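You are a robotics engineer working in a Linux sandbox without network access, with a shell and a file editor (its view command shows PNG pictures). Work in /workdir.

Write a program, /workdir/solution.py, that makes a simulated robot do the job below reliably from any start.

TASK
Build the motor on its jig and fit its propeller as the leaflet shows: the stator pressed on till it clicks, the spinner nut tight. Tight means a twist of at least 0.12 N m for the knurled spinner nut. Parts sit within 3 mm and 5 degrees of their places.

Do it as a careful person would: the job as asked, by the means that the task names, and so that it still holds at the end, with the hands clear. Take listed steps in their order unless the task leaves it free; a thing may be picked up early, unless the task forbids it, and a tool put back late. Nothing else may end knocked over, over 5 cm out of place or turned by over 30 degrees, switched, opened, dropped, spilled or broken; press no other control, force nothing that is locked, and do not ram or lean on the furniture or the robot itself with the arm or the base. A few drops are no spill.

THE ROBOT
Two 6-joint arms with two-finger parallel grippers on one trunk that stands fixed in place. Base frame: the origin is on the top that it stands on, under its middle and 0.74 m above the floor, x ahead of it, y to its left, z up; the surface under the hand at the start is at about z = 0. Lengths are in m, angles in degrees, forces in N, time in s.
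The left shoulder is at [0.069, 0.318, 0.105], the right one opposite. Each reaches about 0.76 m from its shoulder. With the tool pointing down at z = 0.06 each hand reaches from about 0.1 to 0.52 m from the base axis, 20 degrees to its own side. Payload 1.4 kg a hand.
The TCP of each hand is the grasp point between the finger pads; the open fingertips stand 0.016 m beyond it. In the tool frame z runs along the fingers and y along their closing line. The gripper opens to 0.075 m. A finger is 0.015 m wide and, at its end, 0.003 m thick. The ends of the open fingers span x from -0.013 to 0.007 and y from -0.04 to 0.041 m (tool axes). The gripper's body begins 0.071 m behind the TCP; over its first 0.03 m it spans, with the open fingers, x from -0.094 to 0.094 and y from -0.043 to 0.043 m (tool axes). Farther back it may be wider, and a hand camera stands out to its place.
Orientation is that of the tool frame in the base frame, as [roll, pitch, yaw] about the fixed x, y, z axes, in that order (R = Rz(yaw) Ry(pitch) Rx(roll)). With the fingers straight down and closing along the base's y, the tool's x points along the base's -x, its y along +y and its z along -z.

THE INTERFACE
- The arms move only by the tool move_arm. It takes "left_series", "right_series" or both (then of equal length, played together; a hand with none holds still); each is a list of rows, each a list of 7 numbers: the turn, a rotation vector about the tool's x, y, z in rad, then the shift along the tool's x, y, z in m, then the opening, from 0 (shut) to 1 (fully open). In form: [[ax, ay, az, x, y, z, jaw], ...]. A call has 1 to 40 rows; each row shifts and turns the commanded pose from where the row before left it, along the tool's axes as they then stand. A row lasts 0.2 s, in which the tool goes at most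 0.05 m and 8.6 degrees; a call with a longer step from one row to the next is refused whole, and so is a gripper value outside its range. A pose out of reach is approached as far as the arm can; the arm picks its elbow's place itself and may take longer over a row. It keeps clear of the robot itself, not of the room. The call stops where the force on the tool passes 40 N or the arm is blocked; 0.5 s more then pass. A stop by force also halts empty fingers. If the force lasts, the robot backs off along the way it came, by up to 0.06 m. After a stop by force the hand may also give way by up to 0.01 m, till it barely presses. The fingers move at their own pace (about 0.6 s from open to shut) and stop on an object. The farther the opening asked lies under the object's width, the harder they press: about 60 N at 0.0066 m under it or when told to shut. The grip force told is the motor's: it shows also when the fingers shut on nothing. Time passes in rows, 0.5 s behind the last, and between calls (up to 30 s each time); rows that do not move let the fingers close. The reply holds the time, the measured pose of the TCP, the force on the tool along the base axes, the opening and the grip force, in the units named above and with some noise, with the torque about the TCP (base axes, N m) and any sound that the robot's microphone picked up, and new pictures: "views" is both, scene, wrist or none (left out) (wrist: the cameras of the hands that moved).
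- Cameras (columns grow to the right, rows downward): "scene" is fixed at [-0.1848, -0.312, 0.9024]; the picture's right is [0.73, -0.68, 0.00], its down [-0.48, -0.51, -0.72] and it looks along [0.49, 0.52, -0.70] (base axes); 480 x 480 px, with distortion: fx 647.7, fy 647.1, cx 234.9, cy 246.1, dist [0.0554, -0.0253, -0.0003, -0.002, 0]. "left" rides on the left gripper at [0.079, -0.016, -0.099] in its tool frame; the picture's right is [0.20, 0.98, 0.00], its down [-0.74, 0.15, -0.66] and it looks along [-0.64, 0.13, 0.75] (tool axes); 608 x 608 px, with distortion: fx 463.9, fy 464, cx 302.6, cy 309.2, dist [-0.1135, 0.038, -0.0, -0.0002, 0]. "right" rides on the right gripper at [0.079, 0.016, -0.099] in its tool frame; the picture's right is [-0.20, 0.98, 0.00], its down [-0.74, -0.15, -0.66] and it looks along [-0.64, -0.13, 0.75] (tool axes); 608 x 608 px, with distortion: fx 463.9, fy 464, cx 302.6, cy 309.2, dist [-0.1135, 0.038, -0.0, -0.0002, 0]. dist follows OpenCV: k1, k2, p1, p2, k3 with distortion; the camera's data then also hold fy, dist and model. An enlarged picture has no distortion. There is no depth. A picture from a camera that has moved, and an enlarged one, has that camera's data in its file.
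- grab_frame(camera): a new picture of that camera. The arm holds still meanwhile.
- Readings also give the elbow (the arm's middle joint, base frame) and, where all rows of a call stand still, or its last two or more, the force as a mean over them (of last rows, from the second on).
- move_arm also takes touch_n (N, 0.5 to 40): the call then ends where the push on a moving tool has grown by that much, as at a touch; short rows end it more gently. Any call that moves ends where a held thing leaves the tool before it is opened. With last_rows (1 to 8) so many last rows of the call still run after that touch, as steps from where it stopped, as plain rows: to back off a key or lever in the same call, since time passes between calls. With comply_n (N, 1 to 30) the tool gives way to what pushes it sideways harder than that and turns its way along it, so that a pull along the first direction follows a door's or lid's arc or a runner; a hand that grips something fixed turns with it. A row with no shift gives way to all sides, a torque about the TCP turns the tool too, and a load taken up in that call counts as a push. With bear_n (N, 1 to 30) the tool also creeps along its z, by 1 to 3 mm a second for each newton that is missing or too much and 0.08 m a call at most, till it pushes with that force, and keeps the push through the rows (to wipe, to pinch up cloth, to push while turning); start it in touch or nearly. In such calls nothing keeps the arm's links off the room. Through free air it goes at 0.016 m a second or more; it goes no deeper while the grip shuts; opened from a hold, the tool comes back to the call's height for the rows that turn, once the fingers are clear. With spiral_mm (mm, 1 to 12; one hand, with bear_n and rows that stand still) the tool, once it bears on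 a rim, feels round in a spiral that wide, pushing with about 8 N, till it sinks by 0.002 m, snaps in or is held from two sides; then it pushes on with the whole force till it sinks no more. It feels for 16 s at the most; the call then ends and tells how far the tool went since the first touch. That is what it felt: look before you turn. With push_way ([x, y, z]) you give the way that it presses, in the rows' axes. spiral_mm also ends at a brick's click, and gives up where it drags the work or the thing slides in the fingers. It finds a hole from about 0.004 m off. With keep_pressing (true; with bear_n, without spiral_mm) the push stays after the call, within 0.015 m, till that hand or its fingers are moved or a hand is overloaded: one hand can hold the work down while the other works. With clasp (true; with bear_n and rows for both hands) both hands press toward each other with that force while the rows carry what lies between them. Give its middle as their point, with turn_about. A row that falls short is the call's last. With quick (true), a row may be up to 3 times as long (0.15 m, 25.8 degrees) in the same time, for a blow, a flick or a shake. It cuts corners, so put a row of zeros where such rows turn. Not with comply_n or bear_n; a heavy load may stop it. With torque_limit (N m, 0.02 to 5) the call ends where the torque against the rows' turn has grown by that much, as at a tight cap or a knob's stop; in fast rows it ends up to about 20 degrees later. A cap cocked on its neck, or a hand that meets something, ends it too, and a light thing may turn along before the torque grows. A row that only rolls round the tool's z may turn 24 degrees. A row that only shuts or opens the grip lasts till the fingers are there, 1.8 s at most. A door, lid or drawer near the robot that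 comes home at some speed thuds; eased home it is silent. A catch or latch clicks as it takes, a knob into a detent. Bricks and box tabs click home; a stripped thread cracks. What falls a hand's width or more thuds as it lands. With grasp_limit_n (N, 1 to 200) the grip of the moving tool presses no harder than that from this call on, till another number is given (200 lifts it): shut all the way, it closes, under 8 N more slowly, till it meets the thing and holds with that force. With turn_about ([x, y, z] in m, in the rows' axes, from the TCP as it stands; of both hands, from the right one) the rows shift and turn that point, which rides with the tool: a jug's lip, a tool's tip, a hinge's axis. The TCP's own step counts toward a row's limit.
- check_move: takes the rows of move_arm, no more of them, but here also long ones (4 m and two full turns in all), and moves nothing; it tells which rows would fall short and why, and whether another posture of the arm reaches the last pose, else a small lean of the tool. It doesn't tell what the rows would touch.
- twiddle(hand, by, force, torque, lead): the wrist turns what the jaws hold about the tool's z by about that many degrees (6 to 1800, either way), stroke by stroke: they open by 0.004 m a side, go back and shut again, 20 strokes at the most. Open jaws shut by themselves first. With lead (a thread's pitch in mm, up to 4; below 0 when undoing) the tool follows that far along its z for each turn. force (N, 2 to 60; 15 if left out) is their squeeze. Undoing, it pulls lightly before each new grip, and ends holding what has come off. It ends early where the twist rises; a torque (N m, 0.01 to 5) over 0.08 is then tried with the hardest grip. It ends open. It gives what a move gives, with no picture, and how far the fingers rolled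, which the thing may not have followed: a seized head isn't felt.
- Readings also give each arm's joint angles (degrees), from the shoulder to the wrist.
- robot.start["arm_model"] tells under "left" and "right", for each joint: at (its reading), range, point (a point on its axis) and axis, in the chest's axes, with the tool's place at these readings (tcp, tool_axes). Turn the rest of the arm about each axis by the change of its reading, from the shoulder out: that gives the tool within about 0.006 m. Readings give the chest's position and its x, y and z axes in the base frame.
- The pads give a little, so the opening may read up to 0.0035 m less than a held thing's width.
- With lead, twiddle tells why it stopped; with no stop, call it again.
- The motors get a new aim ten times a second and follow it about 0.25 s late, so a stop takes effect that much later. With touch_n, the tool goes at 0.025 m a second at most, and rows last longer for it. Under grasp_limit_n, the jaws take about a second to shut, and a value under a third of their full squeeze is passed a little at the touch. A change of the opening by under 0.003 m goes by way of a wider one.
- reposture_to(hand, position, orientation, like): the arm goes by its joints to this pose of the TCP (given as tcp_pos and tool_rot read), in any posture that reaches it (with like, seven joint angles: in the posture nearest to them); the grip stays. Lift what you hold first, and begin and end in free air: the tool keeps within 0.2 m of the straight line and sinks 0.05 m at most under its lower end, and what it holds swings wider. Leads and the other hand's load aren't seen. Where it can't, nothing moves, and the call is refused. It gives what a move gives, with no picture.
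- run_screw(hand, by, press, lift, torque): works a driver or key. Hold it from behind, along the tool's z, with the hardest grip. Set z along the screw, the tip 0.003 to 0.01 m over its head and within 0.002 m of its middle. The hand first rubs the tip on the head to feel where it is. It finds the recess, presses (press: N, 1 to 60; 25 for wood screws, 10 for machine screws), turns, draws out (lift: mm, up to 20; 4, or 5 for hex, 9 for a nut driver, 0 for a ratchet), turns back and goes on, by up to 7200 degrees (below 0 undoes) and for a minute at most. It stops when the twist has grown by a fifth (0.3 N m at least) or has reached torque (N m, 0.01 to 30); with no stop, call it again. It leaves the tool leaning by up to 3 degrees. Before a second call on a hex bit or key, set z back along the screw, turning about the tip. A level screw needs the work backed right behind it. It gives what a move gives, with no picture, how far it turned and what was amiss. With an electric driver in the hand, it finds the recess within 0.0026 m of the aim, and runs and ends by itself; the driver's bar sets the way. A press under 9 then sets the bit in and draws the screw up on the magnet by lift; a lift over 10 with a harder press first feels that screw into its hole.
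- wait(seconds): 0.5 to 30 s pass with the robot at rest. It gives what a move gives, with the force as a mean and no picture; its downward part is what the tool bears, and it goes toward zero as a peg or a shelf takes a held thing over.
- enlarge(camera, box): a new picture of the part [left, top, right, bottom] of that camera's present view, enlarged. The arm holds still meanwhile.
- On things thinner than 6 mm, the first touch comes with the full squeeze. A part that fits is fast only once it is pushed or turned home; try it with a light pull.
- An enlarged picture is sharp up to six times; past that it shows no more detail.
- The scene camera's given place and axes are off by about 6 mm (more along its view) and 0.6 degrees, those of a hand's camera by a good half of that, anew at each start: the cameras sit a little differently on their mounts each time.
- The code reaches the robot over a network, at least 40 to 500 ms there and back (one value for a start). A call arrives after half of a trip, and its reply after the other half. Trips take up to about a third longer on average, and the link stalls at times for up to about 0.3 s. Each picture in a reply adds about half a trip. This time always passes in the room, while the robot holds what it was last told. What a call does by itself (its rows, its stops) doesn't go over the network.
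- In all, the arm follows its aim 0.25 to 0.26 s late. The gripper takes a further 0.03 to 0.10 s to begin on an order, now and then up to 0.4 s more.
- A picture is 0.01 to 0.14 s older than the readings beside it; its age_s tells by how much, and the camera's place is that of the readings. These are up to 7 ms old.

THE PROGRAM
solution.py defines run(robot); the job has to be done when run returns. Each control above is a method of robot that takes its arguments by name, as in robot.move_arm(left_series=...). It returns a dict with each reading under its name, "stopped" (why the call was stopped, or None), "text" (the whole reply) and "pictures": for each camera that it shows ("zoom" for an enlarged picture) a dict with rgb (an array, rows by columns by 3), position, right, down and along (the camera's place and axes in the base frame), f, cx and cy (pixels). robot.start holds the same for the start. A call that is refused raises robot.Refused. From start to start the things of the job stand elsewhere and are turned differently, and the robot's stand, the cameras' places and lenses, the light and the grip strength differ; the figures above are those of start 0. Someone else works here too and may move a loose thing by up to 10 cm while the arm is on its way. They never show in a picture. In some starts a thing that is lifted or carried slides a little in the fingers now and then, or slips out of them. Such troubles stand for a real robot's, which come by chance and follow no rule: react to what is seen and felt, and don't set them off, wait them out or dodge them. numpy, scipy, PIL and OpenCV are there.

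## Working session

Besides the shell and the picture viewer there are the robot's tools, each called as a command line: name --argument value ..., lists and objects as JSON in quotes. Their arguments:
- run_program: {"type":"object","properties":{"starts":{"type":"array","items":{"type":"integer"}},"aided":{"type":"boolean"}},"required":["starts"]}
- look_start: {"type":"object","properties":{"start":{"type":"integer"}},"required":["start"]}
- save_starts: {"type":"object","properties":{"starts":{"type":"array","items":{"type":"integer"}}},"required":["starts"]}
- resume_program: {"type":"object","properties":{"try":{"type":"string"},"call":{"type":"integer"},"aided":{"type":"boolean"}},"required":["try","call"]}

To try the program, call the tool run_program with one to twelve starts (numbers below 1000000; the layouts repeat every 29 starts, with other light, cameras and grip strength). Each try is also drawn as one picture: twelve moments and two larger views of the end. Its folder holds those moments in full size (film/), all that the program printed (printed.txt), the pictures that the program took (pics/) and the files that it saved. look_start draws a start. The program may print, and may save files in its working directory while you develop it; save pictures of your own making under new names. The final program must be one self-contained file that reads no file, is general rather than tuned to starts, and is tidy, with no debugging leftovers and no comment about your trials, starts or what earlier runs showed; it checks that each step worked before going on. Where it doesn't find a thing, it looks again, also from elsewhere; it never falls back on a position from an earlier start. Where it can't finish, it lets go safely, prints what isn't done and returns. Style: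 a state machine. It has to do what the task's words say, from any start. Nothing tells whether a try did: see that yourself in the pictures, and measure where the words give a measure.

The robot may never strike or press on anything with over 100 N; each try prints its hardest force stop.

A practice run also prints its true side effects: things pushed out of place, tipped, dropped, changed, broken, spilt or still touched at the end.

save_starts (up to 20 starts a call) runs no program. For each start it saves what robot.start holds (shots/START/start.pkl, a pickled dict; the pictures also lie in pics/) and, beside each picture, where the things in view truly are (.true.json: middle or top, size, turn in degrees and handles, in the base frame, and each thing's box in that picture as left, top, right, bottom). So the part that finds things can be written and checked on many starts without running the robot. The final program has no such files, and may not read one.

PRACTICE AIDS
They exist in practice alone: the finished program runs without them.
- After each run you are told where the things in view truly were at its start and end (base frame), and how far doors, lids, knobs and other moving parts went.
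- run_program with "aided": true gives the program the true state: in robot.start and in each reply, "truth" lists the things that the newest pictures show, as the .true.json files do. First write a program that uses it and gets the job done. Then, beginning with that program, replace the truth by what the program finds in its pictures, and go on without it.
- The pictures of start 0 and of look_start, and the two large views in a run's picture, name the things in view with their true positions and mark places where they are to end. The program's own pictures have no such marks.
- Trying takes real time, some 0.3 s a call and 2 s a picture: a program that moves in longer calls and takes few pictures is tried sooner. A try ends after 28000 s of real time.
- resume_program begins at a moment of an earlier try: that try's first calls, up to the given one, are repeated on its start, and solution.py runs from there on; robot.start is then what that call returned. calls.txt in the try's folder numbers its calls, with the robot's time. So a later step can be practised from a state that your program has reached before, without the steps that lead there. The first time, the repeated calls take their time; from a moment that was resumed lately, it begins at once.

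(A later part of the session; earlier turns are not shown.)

```bash
cd /workdir; grep -nE "wedge|nut turned|TROUBLE|== BRACE|== ALIGN|blades" runs/032_start58/out.txt | cut -c1-220 | tail -130
```

```text
487: 910.2    wedge tips [ -2.5 -20.3  50.7] r 20.4 dip 30.6 roll 9.9 low 16.0 w 33.6 F [-0.4, -0.5, -0.2] T [-0.07, 0.0, 0.01] stroke [-28. 130. 105.]
492: 923.2    nut turned 23.9 False total 1579
493: 923.2    wedge tips [ -2.2 -20.6  50.2] r 20.7 dip 30.7 roll 9.9 low 15.9 w 33.5 F [-0.1, -0.6, 0.4] T [-0.09, 0.04, 0.0] stroke [-28. 130. 105.]
494: 923.2    wedge tips [ -2.2 -20.6  50.2] r 20.7 dip 30.7 roll 9.9 low 15.9 w 33.5 F [-0.1, -0.6, 0.4] T [-0.09, 0.04, 0.0] stroke [-28. 130. 105.]
499: 935.7    nut turned 24.3 False total 1579
500: 935.7    wedge tips [ -2.8 -20.7  50.1] r 20.9 dip 30.7 roll 10.0 low 15.7 w 33.4 F [0.8, -0.6, 0.4] T [-0.05, 0.04, 0.0] stroke [-28. 130. 105.]
501: 935.7    wedge tips [ -2.8 -20.7  50.1] r 20.9 dip 30.7 roll 10.0 low 15.7 w 33.4 F [0.8, -0.6, 0.4] T [-0.05, 0.04, 0.0] stroke [-28. 130. 105.]
506: 948.7    nut turned 24.1 False total 1579
507: 948.7 !! TROUBLE TIGHTEN the nut does not come tight 
509: 962.8 == BRACE spinner nut
515: 973.4    blades [334.5 294.4  74.5] [-0.4 -2.4] 59.6
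522: 997.4    nut turned 133.9 False total 1579
527:1003.8    blades [334.8 295.   72.1] [-0.7 -0.1] -75.1
533:1030.6    wedge tips [  6.7 -27.2  61. ] r 28.0 dip 27.8 roll -0.4 low 22.4 w 33.8 F [-5.0, -6.5, -1.0] T [0.07, -0.05, 0.05] stroke [-28. 120.  95.]
534:1031.6    wedge tips [  6.6 -27.   60.9] r 27.8 dip 27.9 roll -0.0 low 22.9 w 33.8 F [0.9, 0.7, 0.4] T [0.02, -0.01, 0.05] stroke [-28. 120.  95.]
535:1031.6    wedge tips [  6.6 -27.   60.9] r 27.8 dip 27.9 roll -0.0 low 22.9 w 33.8 F [0.9, 0.7, 0.4] T [0.02, -0.01, 0.05] stroke [-28. 120.  95.]
536:1033.0    wedge tips [  4.1 -20.2  61.2] r 20.6 dip 27.8 roll -0.1 low 22.8 w 33.8 F [-3.0, -4.6, -0.7] T [0.07, -0.05, 0.06] stroke [-28. 120.  95.]
537:1034.4    wedge tips [  2.9 -18.7  62.4] r 19.0 dip 28.2 roll 0.9 low 24.6 w 33.7 F [-3.6, -6.5, -1.4] T [0.0, -0.05, 0.02] stroke [-28. 120.  95.]
538:1035.8    wedge tips [  2.4 -18.2  61. ] r 18.3 dip 28.3 roll 2.1 low 23.1 w 33.8 F [1.9, -1.2, 2.2] T [-0.02, 0.03, 0.04] stroke [-28. 120.  95.]
539:1037.1    wedge tips [  1.7 -17.7  60. ] r 17.7 dip 28.3 roll 3.2 low 21.4 w 33.7 F [-4.2, -9.8, 0.7] T [-0.01, -0.07, 0.04] stroke [-28. 120.  95.]
540:1038.5    wedge tips [  1.  -16.9  60.6] r 16.9 dip 27.7 roll 4.4 low 20.1 w 34.0 F [-1.9, -10.0, 1.7] T [-0.06, -0.01, 0.05] stroke [-28. 120.  95.]
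541:1039.9    wedge tips [  0.6 -16.4  61.7] r 16.4 dip 28.0 roll 5.4 low 21.6 w 34.0 F [-3.1, -12.7, 1.2] T [0.03, -0.07, 0.05] stroke [-28. 120.  95.]
542:1041.3    wedge tips [  0.2 -15.1  63.5] r 15.1 dip 27.9 roll 6.4 low 22.9 w 34.1 F [2.6, -9.4, 2.7] T [-0.07, -0.02, 0.08] stroke [-28. 120.  95.]
543:1042.6    wedge tips [  0.2 -14.4  63.5] r 14.4 dip 27.6 roll 7.7 low 21.6 w 34.5 F [2.7, -11.9, 5.4] T [-0.1, -0.01, 0.15] stroke [-28. 120.  95.]
545:1044.0    wedge tips [ -0.3 -13.5  64.1] r 13.5 dip 27.5 roll 8.5 low 21.8 w 34.7 F [-5.6, -24.2, 2.6] T [0.04, -0.14, 0.1] stroke [-28. 120.  95.]
546:1044.0    wedge tips [ -0.3 -13.5  64.1] r 13.5 dip 27.5 roll 8.5 low 21.8 w 34.7 F [-5.6, -24.2, 2.6] T [0.04, -0.14, 0.1] stroke [-28. 120.  95.]
547:1044.0    wedge tips [ -0.3 -13.5  64.1] r 13.5 dip 27.5 roll 8.5 low 21.8 w 34.7 F [-5.6, -24.2, 2.6] T [0.04, -0.14, 0.1] stroke [-28. 120.  95.]
552:1049.9 !! TROUBLE TIGHTEN the spinner nut is not to be seen where it should be 
555:1063.5 == BRACE spinner nut
561:1077.3    blades [335.1 294.6  73.9] [-1.5  1.6] -73.0
568:1100.4    nut turned 21.1 False total 1579
573:1104.8    blades [334.6 294.6  73.7] [-1.2  2.2] 85.8
579:1131.0    wedge tips [ -3.8 -30.5  56.2] r 30.8 dip 27.7 roll 0.0 low 17.2 w 33.5 F [-3.9, -5.9, -0.3] T [0.08, -0.06, 0.03] stroke [-28. 110.  85.]
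580:1132.0    wedge tips [ -4.2 -27.9  58.2] r 28.3 dip 28.3 roll 0.1 low 20.7 w 33.5 F [-3.3, -5.7, -0.2] T [0.05, 0.0, -0.02] stroke [-28. 110.  85.]
581:1132.0    wedge tips [ -4.2 -27.9  58.2] r 28.3 dip 28.3 roll 0.1 low 20.7 w 33.5 F [-3.3, -5.7, -0.2] T [0.05, 0.0, -0.02] stroke [-28. 110.  85.]
582:1133.4    wedge tips [ -3.9 -20.4  59.1] r 20.8 dip 28.3 roll 0.1 low 21.5 w 33.5 F [-2.9, -5.4, 0.1] T [0.03, 0.0, 0.05] stroke [-28. 110.  85.]
583:1134.8    wedge tips [ -5.4 -18.2  59.2] r 19.0 dip 28.6 roll 0.8 low 22.1 w 33.9 F [-3.0, -6.4, 1.6] T [0.03, -0.03, 0.01] stroke [-28. 110.  85.]
584:1136.1    wedge tips [ -5.6 -17.8  59.3] r 18.7 dip 28.5 roll 1.0 low 22.0 w 33.9 F [-1.9, -8.1, 1.8] T [0.05, -0.08, 0.05] stroke [-28. 110.  85.]
585:1137.5    wedge tips [ -6.1 -17.5  59.1] r 18.5 dip 28.5 roll 2.0 low 21.3 w 33.7 F [-4.6, -11.3, 1.7] T [-0.06, 0.02, -0.05] stroke [-28. 110.  85.]
586:1138.9    wedge tips [ -5.8 -16.9  59.8] r 17.8 dip 28.6 roll 2.7 low 21.8 w 33.9 F [-0.9, -9.2, 3.1] T [-0.06, 0.01, 0.07] stroke [-28. 110.  85.]
588:1140.2    wedge tips [ -5.9 -16.5  59.5] r 17.5 dip 28.8 roll 3.5 low 21.6 w 34.0 F [-5.8, -17.5, 4.5] T [0.04, -0.08, 0.0] stroke [-28. 110.  85.]
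590:1141.6    wedge tips [ -6.  -15.8  59.6] r 16.9 dip 28.7 roll 4.1 low 21.3 w 34.0 F [-4.5, -17.6, 5.0] T [-0.05, -0.07, 0.03] stroke [-28. 110.  85.]
592:1143.0    wedge tips [ -5.2 -15.5  59.3] r 16.4 dip 28.7 roll 5.3 low 20.7 w 34.3 F [-7.4, -25.9, 6.2] T [0.07, -0.13, 0.03] stroke [-28. 110.  85.]
593:1143.0    wedge tips [ -5.2 -15.5  59.3] r 16.4 dip 28.7 roll 5.3 low 20.7 w 34.3 F [-7.4, -25.9, 6.2] T [0.07, -0.13, 0.03] stroke [-28. 110.  85.]
594:1143.0    wedge tips [ -5.2 -15.5  59.3] r 16.4 dip 28.7 roll 5.3 low 20.7 w 34.3 F [-7.4, -25.9, 6.2] T [0.07, -0.13, 0.03] stroke [-28. 110.  85.]
602:1162.3    nut turned 0.9 True total 1579
603:1162.3    wedge tips [ -6.2 -18.3  59.2] r 19.4 dip 29.4 roll 6.4 low 21.9 w 33.5 F [0.5, -0.6, 0.2] T [0.05, 0.04, 0.0] stroke [-28. 110.  85.]
604:1162.3    wedge tips [ -6.2 -18.3  59.2] r 19.4 dip 29.4 roll 6.4 low 21.9 w 33.5 F [0.5, -0.6, 0.2] T [0.05, 0.04, 0.0] stroke [-28. 110.  85.]
610:1179.2    nut turned 23.0 False total 1579
611:1179.2    wedge tips [ -5.8 -18.6  58.4] r 19.5 dip 29.4 roll 6.3 low 21.1 w 33.9 F [0.0, -1.3, 0.8] T [-0.01, 0.01, -0.01] stroke [-28. 110.  85.]
612:1179.2    wedge tips [ -5.8 -18.6  58.4] r 19.5 dip 29.4 roll 6.3 low 21.1 w 33.9 F [0.0, -1.3, 0.8] T [-0.01, 0.01, -0.01] stroke [-28. 110.  85.]
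617:1190.4    nut turned 23.4 False total 1579
618:1190.4    wedge tips [ -5.4 -18.6  58.2] r 19.3 dip 29.5 roll 6.3 low 21.2 w 33.6 F [-0.6, -1.1, 0.1] T [-0.06, 0.06, 0.0] stroke [-28. 110.  85.]
619:1190.4    wedge tips [ -5.4 -18.6  58.2] r 19.3 dip 29.5 roll 6.3 low 21.2 w 33.6 F [-0.6, -1.1, 0.1] T [-0.06, 0.06, 0.0] stroke [-28. 110.  85.]
624:1201.7    nut turned 23.4 False total 1579
625:1201.7    wedge tips [ -5.3 -18.9  57.6] r 19.6 dip 29.6 roll 6.3 low 20.9 w 33.4 F [-0.3, -1.4, 0.3] T [-0.04, 0.01, -0.02] stroke [-28. 110.  85.]
626:1201.7    wedge tips [ -5.3 -18.9  57.6] r 19.6 dip 29.6 roll 6.3 low 20.9 w 33.4 F [-0.3, -1.4, 0.3] T [-0.04, 0.01, -0.02] stroke [-28. 110.  85.]
631:1217.2    nut turned 23.6 False total 1579
632:1217.2    wedge tips [ -5.9 -19.1  57.3] r 20.0 dip 29.6 roll 6.4 low 20.5 w 33.6 F [-0.9, -1.1, 0.6] T [-0.02, 0.02, 0.0] stroke [-28. 110.  85.]
633:1217.2    wedge tips [ -5.9 -19.1  57.3] r 20.0 dip 29.6 roll 6.4 low 20.5 w 33.6 F [-0.9, -1.1, 0.6] T [-0.02, 0.02, 0.0] stroke [-28. 110.  85.]
638:1233.5    nut turned 23.5 False total 1579
639:1233.5 !! TROUBLE TIGHTEN the nut does not come tight 
641:1246.6 == BRACE spinner nut
647:1258.2    blades [334.4 294.9  74.2] [-2.1  1.3] 49.9
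654:1287.3    nut turned 164.2 False total 1579
659:1292.6    blades [333.8 294.6  75.6] [0.3 0.4] 67.3
665:1316.5    wedge tips [-14.4 -26.8  58. ] r 30.4 dip 27.9 roll -0.0 low 20.5 w 33.5 F [-2.4, -6.6, -0.6] T [0.08, 0.04, -0.01] stroke [-28. 105.  80.]
666:1317.4    wedge tips [-14.3 -26.3  59.4] r 30.0 dip 27.9 roll -0.0 low 21.9 w 33.5 F [-2.7, -4.4, -0.4] T [0.07, 0.0, 0.0] stroke [-28. 105.  80.]
667:1317.4    wedge tips [-14.3 -26.3  59.4] r 30.0 dip 27.9 roll -0.0 low 21.9 w 33.5 F [-2.7, -4.4, -0.4] T [0.07, 0.0, 0.0] stroke [-28. 105.  80.]
668:1318.9    wedge tips [-10.4 -19.6  57.7] r 22.2 dip 28.4 roll -0.1 low 21.4 w 33.5 F [-3.6, -8.2, 0.8] T [0.02, -0.02, -0.05] stroke [-28. 105.  80.]
669:1320.3    wedge tips [-10.7 -18.7  58.1] r 21.5 dip 29.1 roll -0.2 low 23.6 w 34.1 F [-2.9, -5.8, 1.4] T [0.02, 0.02, -0.03] stroke [-28. 105.  80.]
670:1321.7    wedge tips [-11.1 -17.9  58.1] r 21.1 dip 29.4 roll -0.2 low 24.2 w 34.1 F [-5.0, -10.3, 1.1] T [0.04, -0.01, 0.0] stroke [-28. 105.  80.]
671:1323.1    wedge tips [-10.3 -17.5  57.9] r 20.3 dip 29.3 roll -0.3 low 23.8 w 33.9 F [-5.2, -12.3, 2.2] T [-0.02, 0.01, -0.02] stroke [-28. 105.  80.]
672:1324.4    wedge tips [-10.8 -17.4  46.4] r 20.5 dip 30.1 roll -0.4 low 14.3 w 34.2 F [-3.9, -9.6, 2.4] T [-0.07, 0.03, 0.01] stroke [-28. 105.  80.]
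673:1326.0    wedge tips [-10.6 -17.2  46.7] r 20.2 dip 30.2 roll -0.5 low 14.8 w 34.2 F [-6.3, -14.2, 2.3] T [0.06, -0.01, -0.05] stroke [-28. 105.  80.]
675:1327.6    wedge tips [ -9.8 -16.9  46.5] r 19.6 dip 30.2 roll -0.5 low 14.6 w 34.2 F [-7.8, -16.5, 3.6] T [-0.06, -0.04, -0.07] stroke [-28. 105.  80.]
677:1329.1    wedge tips [-10.2 -16.3  46.4] r 19.2 dip 30.4 roll -0.6 low 15.0 w 34.4 F [-11.7, -25.2, 4.7] T [0.07, -0.09, -0.06] stroke [-28. 105.  80.]
678:1329.1    wedge tips [-10.2 -16.3  46.4] r 19.2 dip 30.4 roll -0.6 low 15.0 w 34.4 F [-11.7, -25.2, 4.7] T [0.07, -0.09, -0.06] stroke [-28. 105.  80.]
679:1329.1    wedge tips [-10.2 -16.3  46.4] r 19.2 dip 30.4 roll -0.6 low 15.0 w 34.4 F [-11.7, -25.2, 4.7] T [0.07, -0.09, -0.06] stroke [-28. 105.  80.]
687:1349.3    nut turned 2.8 True total 1579
688:1349.3    wedge tips [-10.6 -20.4  47.5] r 23.0 dip 31.5 roll -0.7 low 18.5 w 33.5 F [-0.7, -1.3, 0.4] T [-0.11, 0.02, 0.0] stroke [-28. 105.  80.]
689:1349.3    wedge tips [-10.6 -20.4  47.5] r 23.0 dip 31.5 roll -0.7 low 18.5 w 33.5 F [-0.7, -1.3, 0.4] T [-0.11, 0.02, 0.0] stroke [-28. 105.  80.]
694:1363.6    nut turned 23.2 False total 1579
695:1363.6    wedge tips [-10.4 -20.   47.2] r 22.5 dip 31.4 roll -0.7 low 18.0 w 33.4 F [0.2, -0.7, 0.4] T [-0.06, 0.04, -0.03] stroke [-28. 105.  80.]
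696:1363.6    wedge tips [-10.4 -20.   47.2] r 22.5 dip 31.4 roll -0.7 low 18.0 w 33.4 F [0.2, -0.7, 0.4] T [-0.06, 0.04, -0.03] stroke [-28. 105.  80.]
701:1374.3    nut turned 23.9 False total 1579
702:1374.3    wedge tips [-10.2 -20.1  46.5] r 22.5 dip 31.4 roll -0.7 low 17.3 w 33.8 F [-0.8, -2.2, 0.1] T [-0.1, 0.01, -0.01] stroke [-28. 105.  80.]
703:1374.3    wedge tips [-10.2 -20.1  46.5] r 22.5 dip 31.4 roll -0.7 low 17.3 w 33.8 F [-0.8, -2.2, 0.1] T [-0.1, 0.01, -0.01] stroke [-28. 105.  80.]
708:1387.2    nut turned 23.9 False total 1579
709:1387.2    wedge tips [ -9.9 -20.3  45.8] r 22.6 dip 31.5 roll -0.8 low 16.8 w 33.6 F [-1.7, -0.7, 1.5] T [-0.11, 0.02, -0.03] stroke [-28. 105.  80.]
710:1387.2    wedge tips [ -9.9 -20.3  45.8] r 22.6 dip 31.5 roll -0.8 low 16.8 w 33.6 F [-1.7, -0.7, 1.5] T [-0.11, 0.02, -0.03] stroke [-28. 105.  80.]
715:1397.9    nut turned 24.0 False total 1579
716:1397.9    wedge tips [-10.4 -20.1  45.5] r 22.6 dip 31.5 roll -0.7 low 16.5 w 33.6 F [-1.9, -1.4, 1.0] T [-0.07, 0.03, -0.04] stroke [-28. 105.  80.]
717:1397.9    wedge tips [-10.4 -20.1  45.5] r 22.6 dip 31.5 roll -0.7 low 16.5 w 33.6 F [-1.9, -1.4, 1.0] T [-0.07, 0.03, -0.04] stroke [-28. 105.  80.]
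722:1408.4    nut turned 24.4 False total 1579
723:1408.4 !! TROUBLE TIGHTEN the nut does not come tight 
725:1422.4 == BRACE spinner nut
731:1432.5    blades [335.  293.8  73.3] [-1.5 -1.9] 30.9
738:1456.9    nut turned 114.5 False total 1579
743:1463.2    blades [334.7 293.5  73.3] [-0.7 -1.4] -84.1
749:1490.0    wedge tips [  3.9 -30.   55.5] r 30.3 dip 28.1 roll -0.3 low 17.1 w 33.9 F [-3.4, -4.3, 0.5] T [0.06, -0.01, 0.04] stroke [-28. 125. 100.]
750:1491.0    wedge tips [  1.9 -29.9  55.4] r 30.0 dip 28.2 roll 0.5 low 17.2 w 33.9 F [-2.7, -5.1, 0.2] T [0.07, -0.06, 0.02] stroke [-28. 125. 100.]
751:1491.0    wedge tips [  1.9 -29.9  55.4] r 30.0 dip 28.2 roll 0.5 low 17.2 w 33.9 F [-2.7, -5.1, 0.2] T [0.07, -0.06, 0.02] stroke [-28. 125. 100.]
752:1492.4    wedge tips [  1.1 -22.5  59.7] r 22.5 dip 27.8 roll 0.2 low 20.7 w 33.9 F [-2.5, -3.7, -0.8] T [0.06, 0.0, 0.01] stroke [-28. 125. 100.]
753:1493.8    wedge tips [  0.1 -19.5  62.1] r 19.5 dip 27.8 roll 0.6 low 23.0 w 33.9 F [-2.9, -4.8, 1.1] T [-0.01, -0.08, 0.01] stroke [-28. 125. 100.]
754:1495.2    wedge tips [ -0.6 -18.6  58.9] r 18.6 dip 28.2 roll 1.5 low 20.3 w 34.2 F [-0.8, -4.5, 1.6] T [0.01, -0.04, 0.0] stroke [-28. 125. 100.]
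755:1496.5    wedge tips [ -1.3 -18.   57.7] r 18.0 dip 28.5 roll 2.6 low 19.4 w 33.8 F [-6.3, -12.4, -0.3] T [0.05, -0.09, 0.03] stroke [-28. 125. 100.]
756:1497.9    wedge tips [ -1.6 -17.5  57.6] r 17.6 dip 28.7 roll 3.4 low 19.5 w 34.0 F [-2.9, -10.7, -0.6] T [0.01, -0.02, 0.04] stroke [-28. 125. 100.]
757:1499.2    wedge tips [ -1.7 -17.1  57.3] r 17.2 dip 28.9 roll 4.9 low 19.2 w 34.3 F [-4.0, -13.9, 0.9] T [0.03, -0.08, -0.01] stroke [-28. 125. 100.]
759:1500.7    wedge tips [ -2.3 -16.1  57.6] r 16.3 dip 28.8 roll 6.1 low 18.7 w 34.5 F [-5.5, -17.2, 0.2] T [0.02, -0.1, 0.07] stroke [-28. 125. 100.]
761:1502.1    wedge tips [ -2.5 -15.6  58. ] r 15.8 dip 28.9 roll 7.0 low 19.0 w 34.7 F [-5.5, -18.8, 2.0] T [0.01, -0.08, 0.04] stroke [-28. 125. 100.]
763:1503.5    wedge tips [ -2.6 -15.2  58. ] r 15.5 dip 28.6 roll 8.5 low 18.0 w 34.9 F [-4.5, -19.5, 2.1] T [-0.08, -0.03, 0.02] stroke [-28. 125. 100.]
765:1504.9    wedge tips [ -2.9 -14.5  58.5] r 14.8 dip 29.0 roll 9.4 low 19.3 w 35.0 F [-5.7, -25.6, 2.4] T [0.05, -0.16, 0.0] stroke [-28. 125. 100.]
766:1504.9    wedge tips [ -2.9 -14.5  58.5] r 14.8 dip 29.0 roll 9.4 low 19.3 w 35.0 F [-5.7, -25.6, 2.4] T [0.05, -0.16, 0.0] stroke [-28. 125. 100.]
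767:1504.9    wedge tips [ -2.9 -14.5  58.5] r 14.8 dip 29.0 roll 9.4 low 19.3 w 35.0 F [-5.7, -25.6, 2.4] T [0.05, -0.16, 0.0] stroke [-28. 125. 100.]
775:1524.4    nut turned 0.2 True total 1579
776:1524.4    wedge tips [ -2.8 -18.7  56.5] r 18.9 dip 29.7 roll 10.7 low 18.9 w 33.8 F [1.4, -0.5, -0.6] T [0.03, 0.04, 0.0] stroke [-28. 125. 100.]
777:1524.4    wedge tips [ -2.8 -18.7  56.5] r 18.9 dip 29.7 roll 10.7 low 18.9 w 33.8 F [1.4, -0.5, -0.6] T [0.03, 0.04, 0.0] stroke [-28. 125. 100.]
784:1543.9    nut turned 24.2 False total 1579
785:1543.9    wedge tips [ -2.7 -19.6  55.4] r 19.8 dip 30.0 roll 10.8 low 18.5 w 33.5 F [0.6, -0.3, 0.7] T [-0.06, 0.05, 0.01] stroke [-28. 125. 100.]
786:1543.9    wedge tips [ -2.7 -19.6  55.4] r 19.8 dip 30.0 roll 10.8 low 18.5 w 33.5 F [0.6, -0.3, 0.7] T [-0.06, 0.05, 0.01] stroke [-28. 125. 100.]
793:1564.8    nut turned 19.5 True total 1579
794:1564.8    wedge tips [ -3.7 -22.1  53.4] r 22.4 dip 30.5 roll 11.4 low 17.6 w 33.6 F [-0.3, 0.6, -0.1] T [-0.02, 0.05, 0.0] stroke [-28. 125. 100.]
795:1564.8    wedge tips [ -3.7 -22.1  53.4] r 22.4 dip 30.5 roll 11.4 low 17.6 w 33.6 F [-0.3, 0.6, -0.1] T [-0.02, 0.05, 0.0] stroke [-28. 125. 100.]
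800:1578.6    nut turned 9.1 True total 1579
801:1578.6    wedge tips [ -5.3 -22.9  53. ] r 23.5 dip 30.5 roll 11.8 low 17.2 w 33.8 F [-0.2, 0.4, -0.1] T [0.01, 0.0, 0.02] stroke [-28. 125. 100.]
802:1578.6 == ALIGN spinner nut
809:1596.5    blades [333.7 294.1  73.9] [-1.4 -2.2] 56.2
816:1627.4    nut turned 55.8 False total 1579
821:1632.8    blades [333.8 294.2  75. ] [-2.5  0.1] 0.4
```

```bash
cd /workdir; cat src/f_plan.py
```

```text
# ---------------------------------------------------------------- choosing poses and routes

CRUISE = 0.075
REACH_MARGIN = 3

# Ways to look at a point: the hand's turn, its lean outward and sideways, the point's place
# across the picture, and its distance as a share of the one asked for.
VIEWS = np.array(list(product(np.arange(-100, 101, 20) * DEG, np.arange(-30, 70, 5) * DEG, np.arange(-30, 31, 15) * DEG,
                              (-0.25, 0.0, 0.25), (0.8, 1.0, 1.3))))

# Holding the bell: the opening of the fingers, how far they point down, and their tips' height and distance from the axis.
WEDGE_OPENING, WEDGE_DIP, WEDGE_HEIGHT, WEDGE_RADIUS = 0.034, 28 * DEG, 0.057, 0.024


def cheapest(options, what):
    """The best of some (cost, ...) options, without its cost."""
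    cost, *best = min(options, key=lambda option: option[0], default=(np.inf,))
    if not np.isfinite(cost):
        raise Trouble(f'there is no {what}')
    return best[0] if len(best) == 1 else best


def gap_to_blades(hub, place):
    """How far a place is from the line of the propeller's blades, as seen from above."""
    x, y, _ = carry(inverse(upright(*hub[:3, 3], heading(hub))), place)
    return np.hypot(x, max(abs(y) - BLADE[-1][0] * MM, 0))


class Planner:
    """Poses and routes that are within reach and keep clear of what is known."""

    def __init__(self, arms):
        self.arms, self.bench = arms, Bench(doubt=0.036)
        self.jig, self.motor = None, []
        self.visited, self.grasps_tried, self.braces_tried, self.shyness = [], [], [], 0.0

    def other(self, arm):
        return self.arms[1 - self.arms.index(arm)]

    def furniture(self):
        """Pairs of a solid and the distance to keep from it."""
        return [(MAST, 0.025 + self.shyness)] + ([(self.bench.leaflet, 0.035)] if self.bench.leaflet else [])

    def walls(self, arm, at_once=False):
        """The furniture and the other arm: where it will be parked, or where it is if there will be no parking it first."""
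        other = self.other(arm)
        tool = other.tool if other.parked or at_once else self.berth(other)
        return self.furniture() + [(solid, 0.025 + self.shyness) for solid in other.solids(tool)]

    def obstacles(self, arm, spare=None, at_once=False):
        """The walls, the jig and the parts; the parts that stand at spare are left out."""
        found = self.walls(arm, at_once)
        things = [(seen.kind, seen.frame) for seen in self.bench.sightings if seen.merit > 0.35]
        if self.jig is not None:
            found.append((Hull(carry(self.jig, np.array(list(product((-60, 60), (-60, 60), (-9, 8)))) * MM) / MM), 0.006))
            found.append((Barrel(42, 0, 41, at=self.jig[:2, 3] / MM), 0.006))
            things += [(kind, self.jig @ frame) for kind, frame in self.motor]
        for kind, frame in things:
            if kind is not JIG and (spare is None or apart(frame[:3, 3], spare) > 0.015):
                found.append((Hull(carry(frame, kind.skin) / MM), 0.012))
        return found

    def crowding(self, arm, tool, obstacles):
        """Zero in the clear, about one at a touch, and more beyond."""
        points = np.vstack(arm.hand(tool) + arm.limbs(tool)[2])
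        gaps = [solid.gap(points).min() / margin for solid, margin in obstacles]
        gaps.append((arm.gap_to_itself(tool) - self.shyness / 2) / 0.009)
        gaps.append((0.07 - self.bench.beyond_fence(points).max()) / 0.04)
        return float(np.sum(np.maximum(1 - np.array(gaps), 0) ** 2))

    # -- routes

    def aloft(self, arm, tool, height, inward=0.0):
        """The nearest pose over the tool's with all of the hand and its load that high."""
        out = level_way(arm.azimuth(tool[:3, 3]))
        for pull, lean in product(inward + np.arange(0, 0.3, 0.025), np.arange(0, 41, 4) * DEG):
            there = shifted(swung(tool, tool[:3, 3], np.cross(out, UP) * lean), -out * pull)
            there = shifted(there, UP * max(height - arm.lowest(there), 0))
            if arm.slack(there) > REACH_MARGIN:
                return there
        return arm.raised(arm.polar(tool)[0], roll=np.clip(arm.polar(tool)[5], -1.9, 1.9))

    def route(self, arm, goal):
        """Poses to pass through on the way to the goal."""
        start, obstacles = arm.tool, self.obstacles(arm, at_once=True)
        routes = [[], [arm.raised(arm.polar(end)[0], roll=arm.polar(end)[5]) for end in (start, goal)]]
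        for height, inward in product(CRUISE + np.array([0.005, 0.04, 0.08]), (0.0, 0.07, 0.14)):
            over = [self.aloft(arm, end, height) for end in (start, goal)]
            drawn = [self.aloft(arm, end, height, inward) for end in (start, goal) if inward]
            routes.append([over[0], *drawn, over[1]])
        options = []
        for stops in routes:
            ends = [start, *stops, goal]
            poses = [there for a, b in zip(ends, ends[1:]) for there in arm.way(a, b, 0.03)]
            cost = 0.02 * len(poses)
            for there in poses:
                away = min(apart(there[:3, 3], end[:3, 3]) for end in (start, goal))
                low = min(CRUISE - arm.lowest(there), 2 * (away - 0.01))
                cost += self.crowding(arm, there, obstacles) + (max(low, 0) / 0.015) ** 2 + max(1 - arm.slack(there), 0) / 2
                if options and cost > min(option[0] for option in options):
                    break
            options.append((cost, stops))
        return cheapest(options, 'route')

    def travel(self, arm, goal):
        stride = 0.025 if arm.held else 0.035
        stops = self.route(arm, goal)
        if stops:
            arm.move(*(stop for stop in stops for _ in range(2)), stride=stride)
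        arm.settle(goal, stride)
        if np.linalg.norm(arm.tool[:3, 3] - goal[:3, 3]) > 0.03:
            raise Blocked(f'the {arm.side} arm does not get to where it should')

    def berth(self, arm):
        """The raised pose in which the arm waits while the other works."""
        options = []
        for turn in range(-40, 51, 10):
            tool = arm.raised(turn * DEG * arm.outward)
            over_jig = 0.0 if self.jig is None else max(0.2 - apart(tool[:3, 3], self.jig[:3, 3]), 0)
            options.append((self.crowding(arm, tool, self.furniture()) + abs(turn - 20) / 400 + over_jig, tool))
        return cheapest(options, 'place to park')

    def park(self, arm):
        if not arm.parked:
            self.travel(arm, self.berth(arm))
            arm.parked = True

    # -- places to look from

    def next_view(self, focus, radius):
        """The arm and the raised pose that show most of what is not yet searched about the focus."""
        reach = np.min([apart(COARSE, arm.base) for arm in self.arms], axis=0)
        need = (1 - self.bench.searched) * (0.15 + np.exp(-(apart(COARSE, focus) / radius) ** 2))
        need *= (reach > 0.06) & ((reach < 0.54) | (apart(COARSE, focus) < radius / 2)) & (COARSE[:, 0] > -0.12)
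        need *= np.where(self.bench.beyond_fence(COARSE) < 0.1, 1.0, 0.3)
        options = []
        for arm in self.arms:
            obstacles, now = self.obstacles(arm), arm.polar(arm.tool)
            arm.lens.frame = arm.mount
            plain = arm.lens.in_plain_sight([(gripper(round(FULL_OPENING / MM)), pose())], 32)
            for choice in product(range(-120, 121, 15), (32, 20, 5) if self.bench.leaflet else (32,), (-112, 0, 112)):
                tool = arm.raised(*np.array(choice) * DEG)
                if (arm, choice) not in self.visited and self.crowding(arm, tool, obstacles) < 0.1:
                    arm.lens.frame = tool @ arm.mount
                    effort = 1 + 0.12 * abs(choice[0] * DEG - now[0]) + 0.06 * abs(choice[2] * DEG - now[5]) + 0.2 * arm.parked
                    options.append((-need @ self.bench.coverage(arm.lens, plain) / effort, arm, choice, tool))
        arm, choice, tool = cheapest(options, 'place left to look from')
        self.visited.append((arm, choice))
        return arm, tool

    def viewpoint(self, arm, point, distance, turn=0.0):
        """The cost of the best pose, turned about that far, whose camera shows the point clear of the fingers; and that pose."""
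        out, obstacles = level_way(arm.azimuth(point)), self.obstacles(arm)
        screens = [solid for solid, _ in self.walls(arm)]
        if self.motor and apart(point, self.jig[:3, 3]) > 0.03:
            screens += [Hull(carry(self.jig @ frame, kind.skin) / MM) for kind, frame in self.motor]
        yaw, lean, sway, across, share = VIEWS.T
        leaning = Rotation.from_rotvec(np.outer(lean, np.cross(out, UP)) + np.outer(sway, out))
        axes = (leaning * Rotation.from_rotvec(np.outer(yaw, UP))).as_matrix() @ fingers_down(arm.azimuth(point))
        sights = np.einsum('nij,nj->ni', axes, unit(np.outer(across, (0, 1, 0)) + (-np.sin(24 * DEG), 0, np.cos(24 * DEG))))
        eyes = point - sights * (distance * share)[:, None]
        costs = 1.5 * np.abs(yaw - turn) + np.abs(lean) + np.arccos(-sights[:, 2]) ** 2
        costs += 2 * np.abs(sway) + 3 * np.abs(across) + 4 * np.abs(share - 1)
        best = (np.inf, None)
        for index in np.argsort(costs):
            if costs[index] >= best[0]:
                break
            tool = pose(eyes[index] - axes[index] @ (arm.mount[:3, 3] * (1, 0, 1)), axes[index])
            if arm.slack(tool) > REACH_MARGIN:
                cost = costs[index] + 10 * self.crowding(arm, tool, obstacles) + max(0.06 - arm.lowest(tool), 0) / 0.005
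                if cost < best[0]:
                    hidden = [solid.hides(point + 0.02 * OCTAHEDRON, eyes[index]) for solid in (*screens, arm.upper_arm(tool))]
                    cost += 9 * np.any(hidden, axis=0).mean()
                best = min(best, (cost, tool), key=lambda option: option[0])
        return best

    # -- places to take hold and to let go

    def fitting(self, arm, kind, hold, obstacles):
        """The cost and the yaw of the best pose from which a part held like that can be fitted."""
        azimuth, options = arm.azimuth(self.jig[:3, 3]), [(np.inf, 0.0)]
        point = carry(self.jig, (0, 0, kind.mouth + 0.014))
        yaws = azimuth + np.arange(-100, 101, 10) * DEG
        if kind is FOOT:
            square = azimuth + wrap(heading(self.jig) - heading(holding(hold, point, azimuth) @ hold), np.pi / 2)
            yaws = square + np.array([-1, 0, 1]) * np.pi / 2
        for yaw in yaws:
            tool = holding(hold, point, yaw)
            if arm.slack(tool) > REACH_MARGIN:
                turn = abs(yaw - azimuth - (50 * DEG if kind is NUT else 0))
                covered = [max(1 - gap_to_blades(tool @ hold, seen.place) / 0.09, 0) for seen in self.bench.sightings
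                           if kind is PROPELLER and seen.kind in (WASHER, NUT)]
                options.append((3 * self.crowding(arm, tool, obstacles) + 0.15 * turn + 1 / arm.slack(tool) + sum(covered), yaw))
        return min(options)

    def grasp(self, arm, kind, frame, to_fit):
        """The cost and the tool's axes of the best grasp; to_fit asks that it also serves at the jig."""
        point = carry(frame, (0, 0, kind.tips))
        azimuth, obstacles = arm.azimuth(point), self.obstacles(arm, spare=point)
        along = heading(frame) + np.pi / 2 if kind is PROPELLER else self.bench.strip_way(point) if kind in RINGS else None
        yaws = np.arange(-110, 111, 10) * DEG + (azimuth if along is None else 0)
        if along is not None:
            yaws = along + np.add.outer((0, np.pi), np.array([-15, -8, 0, 8, 15]) * DEG).ravel()
        tried = [yaw for other, place, yaw in self.grasps_tried if other is arm and apart(place, point) < 0.015]
        best, opening = (np.inf, None), arm.opening
        arm.opening = min(kind.width + 0.02, FULL_OPENING)
        for lean in sorted(np.arange(-30, 37, 3) * DEG, key=abs):
            base = 2 * abs(lean) + (self.fitness(arm, kind, lean) if to_fit else 0.0)
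            for yaw in yaws:
                cost = base + (0.1 * abs(wrap(yaw - azimuth)) if along is None else abs(wrap(yaw - along, np.pi)))
                cost += sum(0.7 + 1.5 * np.exp(-(wrap(yaw - old) / (25 * DEG)) ** 2) for old in tried)
                tool = tipped(point, fingers_down(yaw, lean))
                slack = min(arm.slack(tool), arm.slack(shifted(tool, UP * 0.022))) if cost < best[0] else 0
                if slack > REACH_MARGIN:
                    cluttered = 1 - self.bench.bare[cell_of(arm.hand(tool)[0])].mean()
                    cost += 5 * self.crowding(arm, tool, obstacles) + 0.5 * cluttered + 1 / slack
                    best = min(best, (cost, tool[:3, :3]), key=lambda option: option[0])
        arm.opening = opening
        return best

    def fitness(self, arm, kind, lean):
        """The cost of fitting a part that was grasped with that lean."""
        if abs(lean) > kind.lean + 1e-6:
            return np.inf
        hold = inverse(tipped(UP * kind.tips, fingers_down(0, lean)))
        cost, _ = self.fitting(arm, BELL if kind is FOOT else kind, hold, [])
        return cost + 1 - np.ptp(self.stroke(arm, lean, [])) / np.pi if kind is NUT else cost

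    def resting_place(self, arm, builder):
        """A pose that stands the held part on bare mat where the builder can take it well."""
        room, obstacles, options = self.bench.room(), self.obstacles(arm), []
        places = CELLS[::4, ::4].reshape(-1, 3)
        places = places[(np.abs(apart(places, builder.base) - 0.3) < 0.1) & (np.abs(apart(places, arm.base) - 0.33) < 0.16)]
        costs = 30 * np.maximum(arm.held.radius + 0.05 - room[cell_of(places)], 0) + 2 * np.abs(apart(places, builder.base) - 0.3)
        costs += 0.7 * apart(places, arm.tool[:3, 3])
        for index, turn in product(np.argsort(costs)[:120], np.arange(-100, 101, 20) * DEG):
            tool = holding(arm.hold, places[index], arm.azimuth(places[index]) + turn)
            tool = shifted(tool, -UP * arm.lowest(tool))
            if min(arm.slack(tool), arm.slack(shifted(tool, UP * 0.025))) > REACH_MARGIN:
                tight = np.maximum(0.02 - room[cell_of(carry(tool @ arm.hold, arm.held.skin))], 0).max() / 0.01
                options.append((costs[index] + tight + 3 * self.crowding(arm, tool, obstacles) + 0.1 * abs(turn), tool))
        return cheapest(options, 'room to set the part down')

    def sweep(self, arm, hub):
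        """Poses along which the shut fingers push a blade round."""
        walls, options = self.walls(arm), []
        for end, sense, lean in product((-1, 1), (-1, 1), np.array([0, 10, 20]) * DEG):
            ways = heading(hub) + end * np.pi / 2 + sense * np.arange(-40, 51, 10) * DEG
            axes = fingers_down(arm.azimuth(hub[:3, 3]), lean)
            tools = [tipped(hub[:3, 3] + 0.065 * level_way(way) - UP * 0.006, axes) for way in ways]
            if min(arm.slack(shifted(tool, UP * rise)) for tool in tools for rise in (0, 0.025)) > REACH_MARGIN:
                options.append((sum(self.crowding(arm, tool, walls) for tool in tools) + lean, tools))
        return cheapest(options, 'way to push the blades aside')

    # -- turning the nut

    def on_nut(self, yaw, lean):
        return tipped(carry(self.jig, (0, 0, NUT.mouth + NUT.tips)), fingers_down(yaw, lean))

    def stroke(self, arm, lean, obstacles, middle=0.0, half=105 * DEG):
        """The first and the last yaw of the longest clockwise turn on the nut, within half of the middle one.

        The middle is counted from the way that the arm reaches out.
        """
        best, first = (0.0, 0.0), None
        for yaw in arm.azimuth(self.jig[:3, 3]) + middle + np.arange(half, -half - DEG, -5 * DEG):
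            tool = self.on_nut(yaw, lean)
            if arm.slack(tool) > REACH_MARGIN and self.crowding(arm, tool, obstacles) < 0.25:
                first = yaw if first is None else first
                best = max(best, (first, yaw), key=np.ptp)
            else:
                first = None
        return best

    def free_stroke(self, arm):
        """The lean, the first and the last yaw for turning the nut while the other hand is away."""
        obstacles = self.obstacles(arm, spare=self.jig[:3, 3])
        strokes = [(lean, *self.stroke(arm, lean, obstacles)) for lean in np.arange(0, 16, 3) * DEG]
        return cheapest([(last - first + 3 * lean, lean, first, last) for lean, first, last in strokes
                         if first - last > 40 * DEG], 'room to turn the nut')

    def wedge(self, yaw, away=0.0):
        """The pose of the hand whose open fingertips, coming along yaw, are that far from the bell's side."""
        tips = self.jig[:3, 3] + UP * WEDGE_HEIGHT - level_way(yaw) * (WEDGE_RADIUS + away)
        return tipped(tips, fingers_down(yaw, np.pi / 2 - WEDGE_DIP))

    def strokes_beside(self, arm, yaw, solids):
        """Short strokes on the nut that lean away from a hand coming along yaw, with their gaps to its solids."""
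        for lean in np.array([-18, -23, -28]) * DEG:
            first, last = self.stroke(arm, lean, self.furniture(), wrap(yaw - arm.azimuth(self.jig[:3, 3])), 45 * DEG)
            yaws, gaps = np.arange(first, last - DEG, -5 * DEG), []
            for there in yaws:
                camera = arm.hand(self.on_nut(there, lean))[3]
                gaps.append(min(solid.gap(np.vstack([camera, camera + UP * 0.03])).min() for solid in solids))
            yield from ((min(gaps[k:k + 6]), (lean, yaws[k], yaws[k + 5])) for k in range(len(yaws) - 5))

    def bracing(self, holder, builder):
        """The yaw along which one hand holds the bell, and the stroke that the other has room for beside it."""
        axis, room, walls, options = self.jig[:3, 3], self.bench.room(), self.walls(holder), []
        for turn in np.arange(-60, 61, 10) * DEG:
            yaw = holder.azimuth(axis) + turn
            tools = [self.wedge(yaw, away) for away in (-0.004, 0.045)]
            if min(holder.slack(tool) for tool in tools) > REACH_MARGIN:
                cluttered = np.mean([room[cell_of(holder.hand(tool)[3])] < 0.01 for tool in tools])
                cost = 3 * sum(self.crowding(holder, tool, walls) for tool in tools) + cluttered + abs(turn)
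                cost += 0.6 * sum(abs(old - yaw) < 5 * DEG for old in self.braces_tried)
                for gap, stroke in self.strokes_beside(builder, yaw, holder.solids(tools[0])[2:6]):
                    twist = abs(np.mean(stroke[1:]) - yaw)
                    options.append((cost + 4 * max(1 - gap / 0.055, 0) ** 2 - 2 * stroke[0] + 0.3 * twist, yaw, stroke))
        return cheapest(options, 'way to hold the bell')
```

```bash
cd /workdir; sed -n 300,522p src/g_job.py
```

```text
        self.look_about(arm, self.wanted())
        near = [seen.frame for seen in self.bench.sightings if seen.kind is kind and apart(seen.place, expected.place) < 0.035]
        try:
            frame = self.sight(arm, kind, near[0] if near else expected.frame, 0.01, self.motor_screens())
            if kind is PROPELLER:
                frame = upright(*frame[:3, 3], heading(self.sight_blades(arm, frame)))
        except Trouble:
            return self.discard(expected)
        if kind is PROPELLER and self.blade_way is None:
            self.blade_way = np.round((heading(frame) - heading(self.plan.jig)) / (np.pi / 2)) * np.pi / 2
        self.seen = Sighting(kind, frame, 1.0)
        self.bench.forget(self.seen.place, 0.015)
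        self.bench.note(self.seen)
        if self.under_a_blade():
            return State.UNCOVER
        self.choose_grasp(kind, frame, self.arms)
        return State.GRASP

    def under_a_blade(self):
        hub = dict(self.plan.motor).get(PROPELLER)
        return hub is not None and gap_to_blades(self.plan.jig @ hub, self.seen.place) < 0.04

    def uncover(self):
        arm, plan = self.builder, self.plan
        self.look_down()
        if not self.under_a_blade():
            return State.INSPECT
        arm.opening = 0.0
        tools = plan.sweep(arm, plan.jig @ dict(plan.motor)[PROPELLER])
        plan.travel(arm, plan.aloft(arm, tools[0], 0.1))
        arm.settle(tools[0], 0.008)
        arm.move(*tools[1:], stride=0.004)
        self.look_down()
        if self.under_a_blade():
            raise Trouble(f'a blade still stands over the {self.seen.kind.name}')
        return State.INSPECT

    def discard(self, sighting):
        """The part is not where it seemed to be: it has been moved, or it never was there."""
        self.bench.forget(sighting.place, 0.02)
        self.bench.mistakes.append(Sighting(sighting.kind, sighting.frame, min(sighting.merit, 0.55)))
        self.bench.search_anew(sighting.place)
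        self.views += 1
        return State.FIND

    def close_on(self, arm, kind, frame, axes, screens=()):
        """Lower the open fingers round a thing that they are just over, and shut them; gives its pose."""
        aim = arm.aim
        for _ in range(3):
            sink = 0.6 * kind.radius * np.sin(tilt_of(frame)) if tilt_of(frame) > 12 * DEG else 0.0
            goal = tipped(carry(frame, (0, 0, kind.tips)) + UP * (0.003 * abs(axes[2, 0]) - sink), axes)
            if arm.tool[2, 3] > goal[2, 3] + 0.004:
                arm.move(shifted(goal, UP * 0.002), stride=0.008)
            arm.lower_to(goal[:3, 3], 0.3 * kind.leeway + 0.3 * MM)
            before, frame = frame, self.sight(arm, kind, frame, 0.003, screens, 0.02)
            miss = arm.tool[:3, 3] - goal[:3, 3] + before[:3, 3] - frame[:3, 3]
            if np.hypot(miss[0], miss[1]) < 0.003 and abs(miss[2]) < 0.6 * kind.leeway + 0.3 * MM:
                break
        if arm.aim is not aim:
            arm.ease()
        arm.set_jaws(0)
        if not arm.grips(kind):
            raise Trouble(f'the fingers did not close on the {kind.name}')
        return frame

    def come_over(self, arm, kind, frame, axes, screens=()):
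        """Bring the open fingers to just over where they will grip; gives the thing's pose."""
        hover = self.plan.aloft(arm, tipped(carry(frame, (0, 0, kind.tips)), axes), frame[2, 3] + kind.height + 0.016)
        self.plan.travel(arm, hover)
        frame = self.sight(arm, kind, frame, 0.008, screens)
        arm.settle(tipped(frame[:3, 3] + UP * (max(kind.tips, min(kind.height, 0.02)) + 0.007), axes), 0.02)
        return self.sight(arm, kind, frame, 0.003, screens)

    def grasp(self):
        arm, kind = self.carrier, self.seen.kind
        self.plan.grasps_tried.append((arm, self.seen.place, facing(self.axes)))
        self.plan.park(self.plan.other(arm))
        arm.opening = min(kind.width + 0.02, FULL_OPENING)
        screens = self.motor_screens()
        frame = self.come_over(arm, kind, self.seen.frame, self.axes, screens)
        for last in (False, False, True):
            frame = self.close_on(arm, kind, frame, self.axes, screens)
            hold = inverse(arm.tool) @ frame
            hold[1, 3] = 0
            frame = arm.tool @ hold
            if last or tilt_of(frame) > 12 * DEG or abs(carry(inverse(hold), (0, 0, FINGERTIP))[2] - kind.tips) < kind.leeway:
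                break
            arm.set_jaws(kind.width + 0.02)
        arm.held, arm.hold = kind, hold
        self.bench.forget(frame[:3, 3], 0.02)
        arm.move(shifted(arm.tool, UP * 0.018), stride=0.005)
        self.sight_held(arm)
        self.plan.grasps_tried.pop()
        self.views = 0
        return State.FIT if self.direct else State.RELAY

    def let_go(self, arm, rise):
        spare = 0.007 if arm.held in (BEARING, SPACER) else 0.016
        arm.relax()
        arm.set_jaws(arm.reading('grip_width') + spare)
        arm.held = None
        arm.move(self.plan.aloft(arm, arm.tool, arm.lowest(arm.tool) + rise), stride=0.015)

    def set_down(self, arm):
        """Stand the held part on bare mat, looking at the place first."""
        kind, goal = arm.held, None
        for _ in range(3):
            before, goal = goal, self.plan.resting_place(arm, self.builder)
            if before is not None and apart(before[:3, 3], goal[:3, 3]) < 0.03:
                break
            self.go(arm, self.plan.aloft(arm, goal, CRUISE))
            try:
                self.sight_held(arm)
            except Trouble:
                if not arm.grips(kind):
                    raise
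            view = arm.look()
            self.bench.map_ground(view, view.in_plain_sight([*arm.screens(), (kind.cover, arm.tool @ arm.hold)], 24))
        arm.settle(shifted(goal, UP * 0.014), 0.015)
        arm.touch_down()
        frame = arm.tool @ arm.hold
        self.let_go(arm, kind.height + 0.01)
        return upright(*frame[:2, 3], 0, heading(frame))

    def relay(self):
        kind = self.carrier.held
        self.seen = Sighting(kind, self.set_down(self.carrier), 1.0)
        self.bench.note(self.seen)
        self.relays += 1
        if self.relays > 4:
            raise Trouble(f'the {kind.name} cannot be taken so that it can be fitted')
        return State.INSPECT

    # -- putting it on

    def fit(self):
        arm, (kind, rest) = self.builder, self.step
        cost, yaw = self.plan.fitting(arm, kind, arm.hold, self.plan.obstacles(arm, spare=self.plan.jig[:3, 3]))
        if not np.isfinite(cost):
            return State.RELAY
        self.go(arm, holding(arm.hold, carry(self.plan.jig, (0, 0, kind.mouth + 0.014)), yaw))
        axis, _ = self.compare(0.006)
        if not self.held_well(arm):
            return State.RELAY
        self.offered = True
        if kind is STATOR:
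            self.hook_on(axis, yaw)
        else:
            self.tap_in(axis, yaw)
        if kind is NUT:
            self.start_thread()
        elif kind not in (BEARING, SPACER):
            self.push_home(rest)
        self.let_go(arm, 0.025 if kind is not BELL else 0.045)
        return State.CHECK

    @staticmethod
    def held_well(arm):
        """Whether the part has stayed about where it was gripped."""
        kind, tips = arm.held, carry(inverse(arm.hold), (0, 0, FINGERTIP))
        skew = np.arccos(np.clip(-arm.hold[2, 2], -1, 1))
        lowest = kind.catch + 0.2 * MM if kind in (BEARING, SPACER) else kind.tips - kind.leeway - 0.004
        return skew < kind.lean + 8 * DEG and np.hypot(tips[0], tips[1]) < 0.007 and lowest < tips[2] < kind.tips + 0.006

    def tap_in(self, axis, yaw):
        """Set the part on the mouth again and again, correcting by sight, till it slips in."""
        arm, kind = self.builder, self.builder.held
        force = 0.012 if kind is BELL else 0.005 if kind in (BEARING, SPACER, NUT) else 0.007

        def goal(height):
            point = carry(axis, (0, 0, kind.mouth + height))
            tool = holding(arm.hold, point, yaw, axis[:3, 2])
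            twist = wrap(heading(axis) - heading(tool @ arm.hold), np.pi / 2) if kind is FOOT else 0.0
            return swung(tool, point, UP * twist)

        arm.settle(goal(0.008))
        miss = goal(0.003)[:3, 3] - arm.tool[:3, 3]
        arm.tap(miss, 0.006, 0.006 - miss[2])
        axis, part = self.compare()
        press = force + np.clip(arm.tool[2, 3] - arm.aim[2, 3], -0.002, 0.002)
        lift, drop, gain = 0.006, 0.006 + part[2, 3] - kind.mouth + force, 0.8
        for attempt in range(12):
            twist = -wrap(heading(part), np.pi / 2) if kind is FOOT else 0.0
            arm.tap(-gain * axis[:3, :2] @ part[:2, 3], lift, drop, 0.7 * twist)
            axis, part = self.compare()
            if 1.2 * MM < kind.mouth - part[2, 3] < kind.catch:
                arm.push(-UP * 0.003)
                axis, part = self.compare()
            if kind is PROPELLER and kind.mouth - part[2, 3] < kind.catch and arm.tool[2, 3] - arm.aim[2, 3] > press - force + 0.0025:
                part = self.resting_on(axis, part, kind.mouth)
            depth, aside = kind.mouth - part[2, 3], np.hypot(*part[:2, 3])
            if kind is NUT and max(aside - 0.7 * MM, -depth - 2 * MM) < 0.3 * MM * attempt:
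                return
            if kind is not NUT and depth > kind.catch and aside < 0.003:
                return
            lift, gain = force + 0.008, 0.7
            drop = lift + np.clip(press - (arm.tool[2, 3] - arm.aim[2, 3]) - depth, -0.004, 0.004)
        raise Trouble(f'the {kind.name} does not slip on')

    def resting_on(self, axis, part, height):
        """A picture tells a part's direction better than its distance: move it along the line of sight to that height."""
        line = part[:3, 3] - carry(inverse(axis) @ self.builder.tool, self.builder.mount[:3, 3])
        return shifted(part, line * (height - part[2, 3]) / line[2])

    def hook_on(self, axis, yaw):
        """Bring the stator in tilted, hook the low side of its bore on the tube, and swing it level."""
        arm, tilt = self.builder, 9 * DEG
        for attempt in range(6):
            low = level_way(arm.azimuth(axis[:3, 3]) + (np.pi, np.pi / 2)[attempt % 2])
            hinge = np.cross(UP, low)

            def goal(height, aside):
                point = carry(axis, (0, 0, STATOR.mouth)) + UP * height + low * aside
                return swung(holding(arm.hold, point, yaw, axis[:3, 2]), point, hinge * tilt)

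            arm.move(goal(0.011, 0.011))
            arm.move(goal(0.008, 0.010))
            axis, _ = self.compare()
            arm.push(goal(0.004, 0.007)[:3, 3] - arm.tool[:3, 3], stride=0.001)
            for _ in range(3):
                if arm.tool[2, 3] > goal(0.005, 0.007)[2, 3]:
                    arm.push(UP * (goal(0.004, 0.007)[2, 3] - arm.tool[2, 3]))
            axis, _ = self.compare()
```

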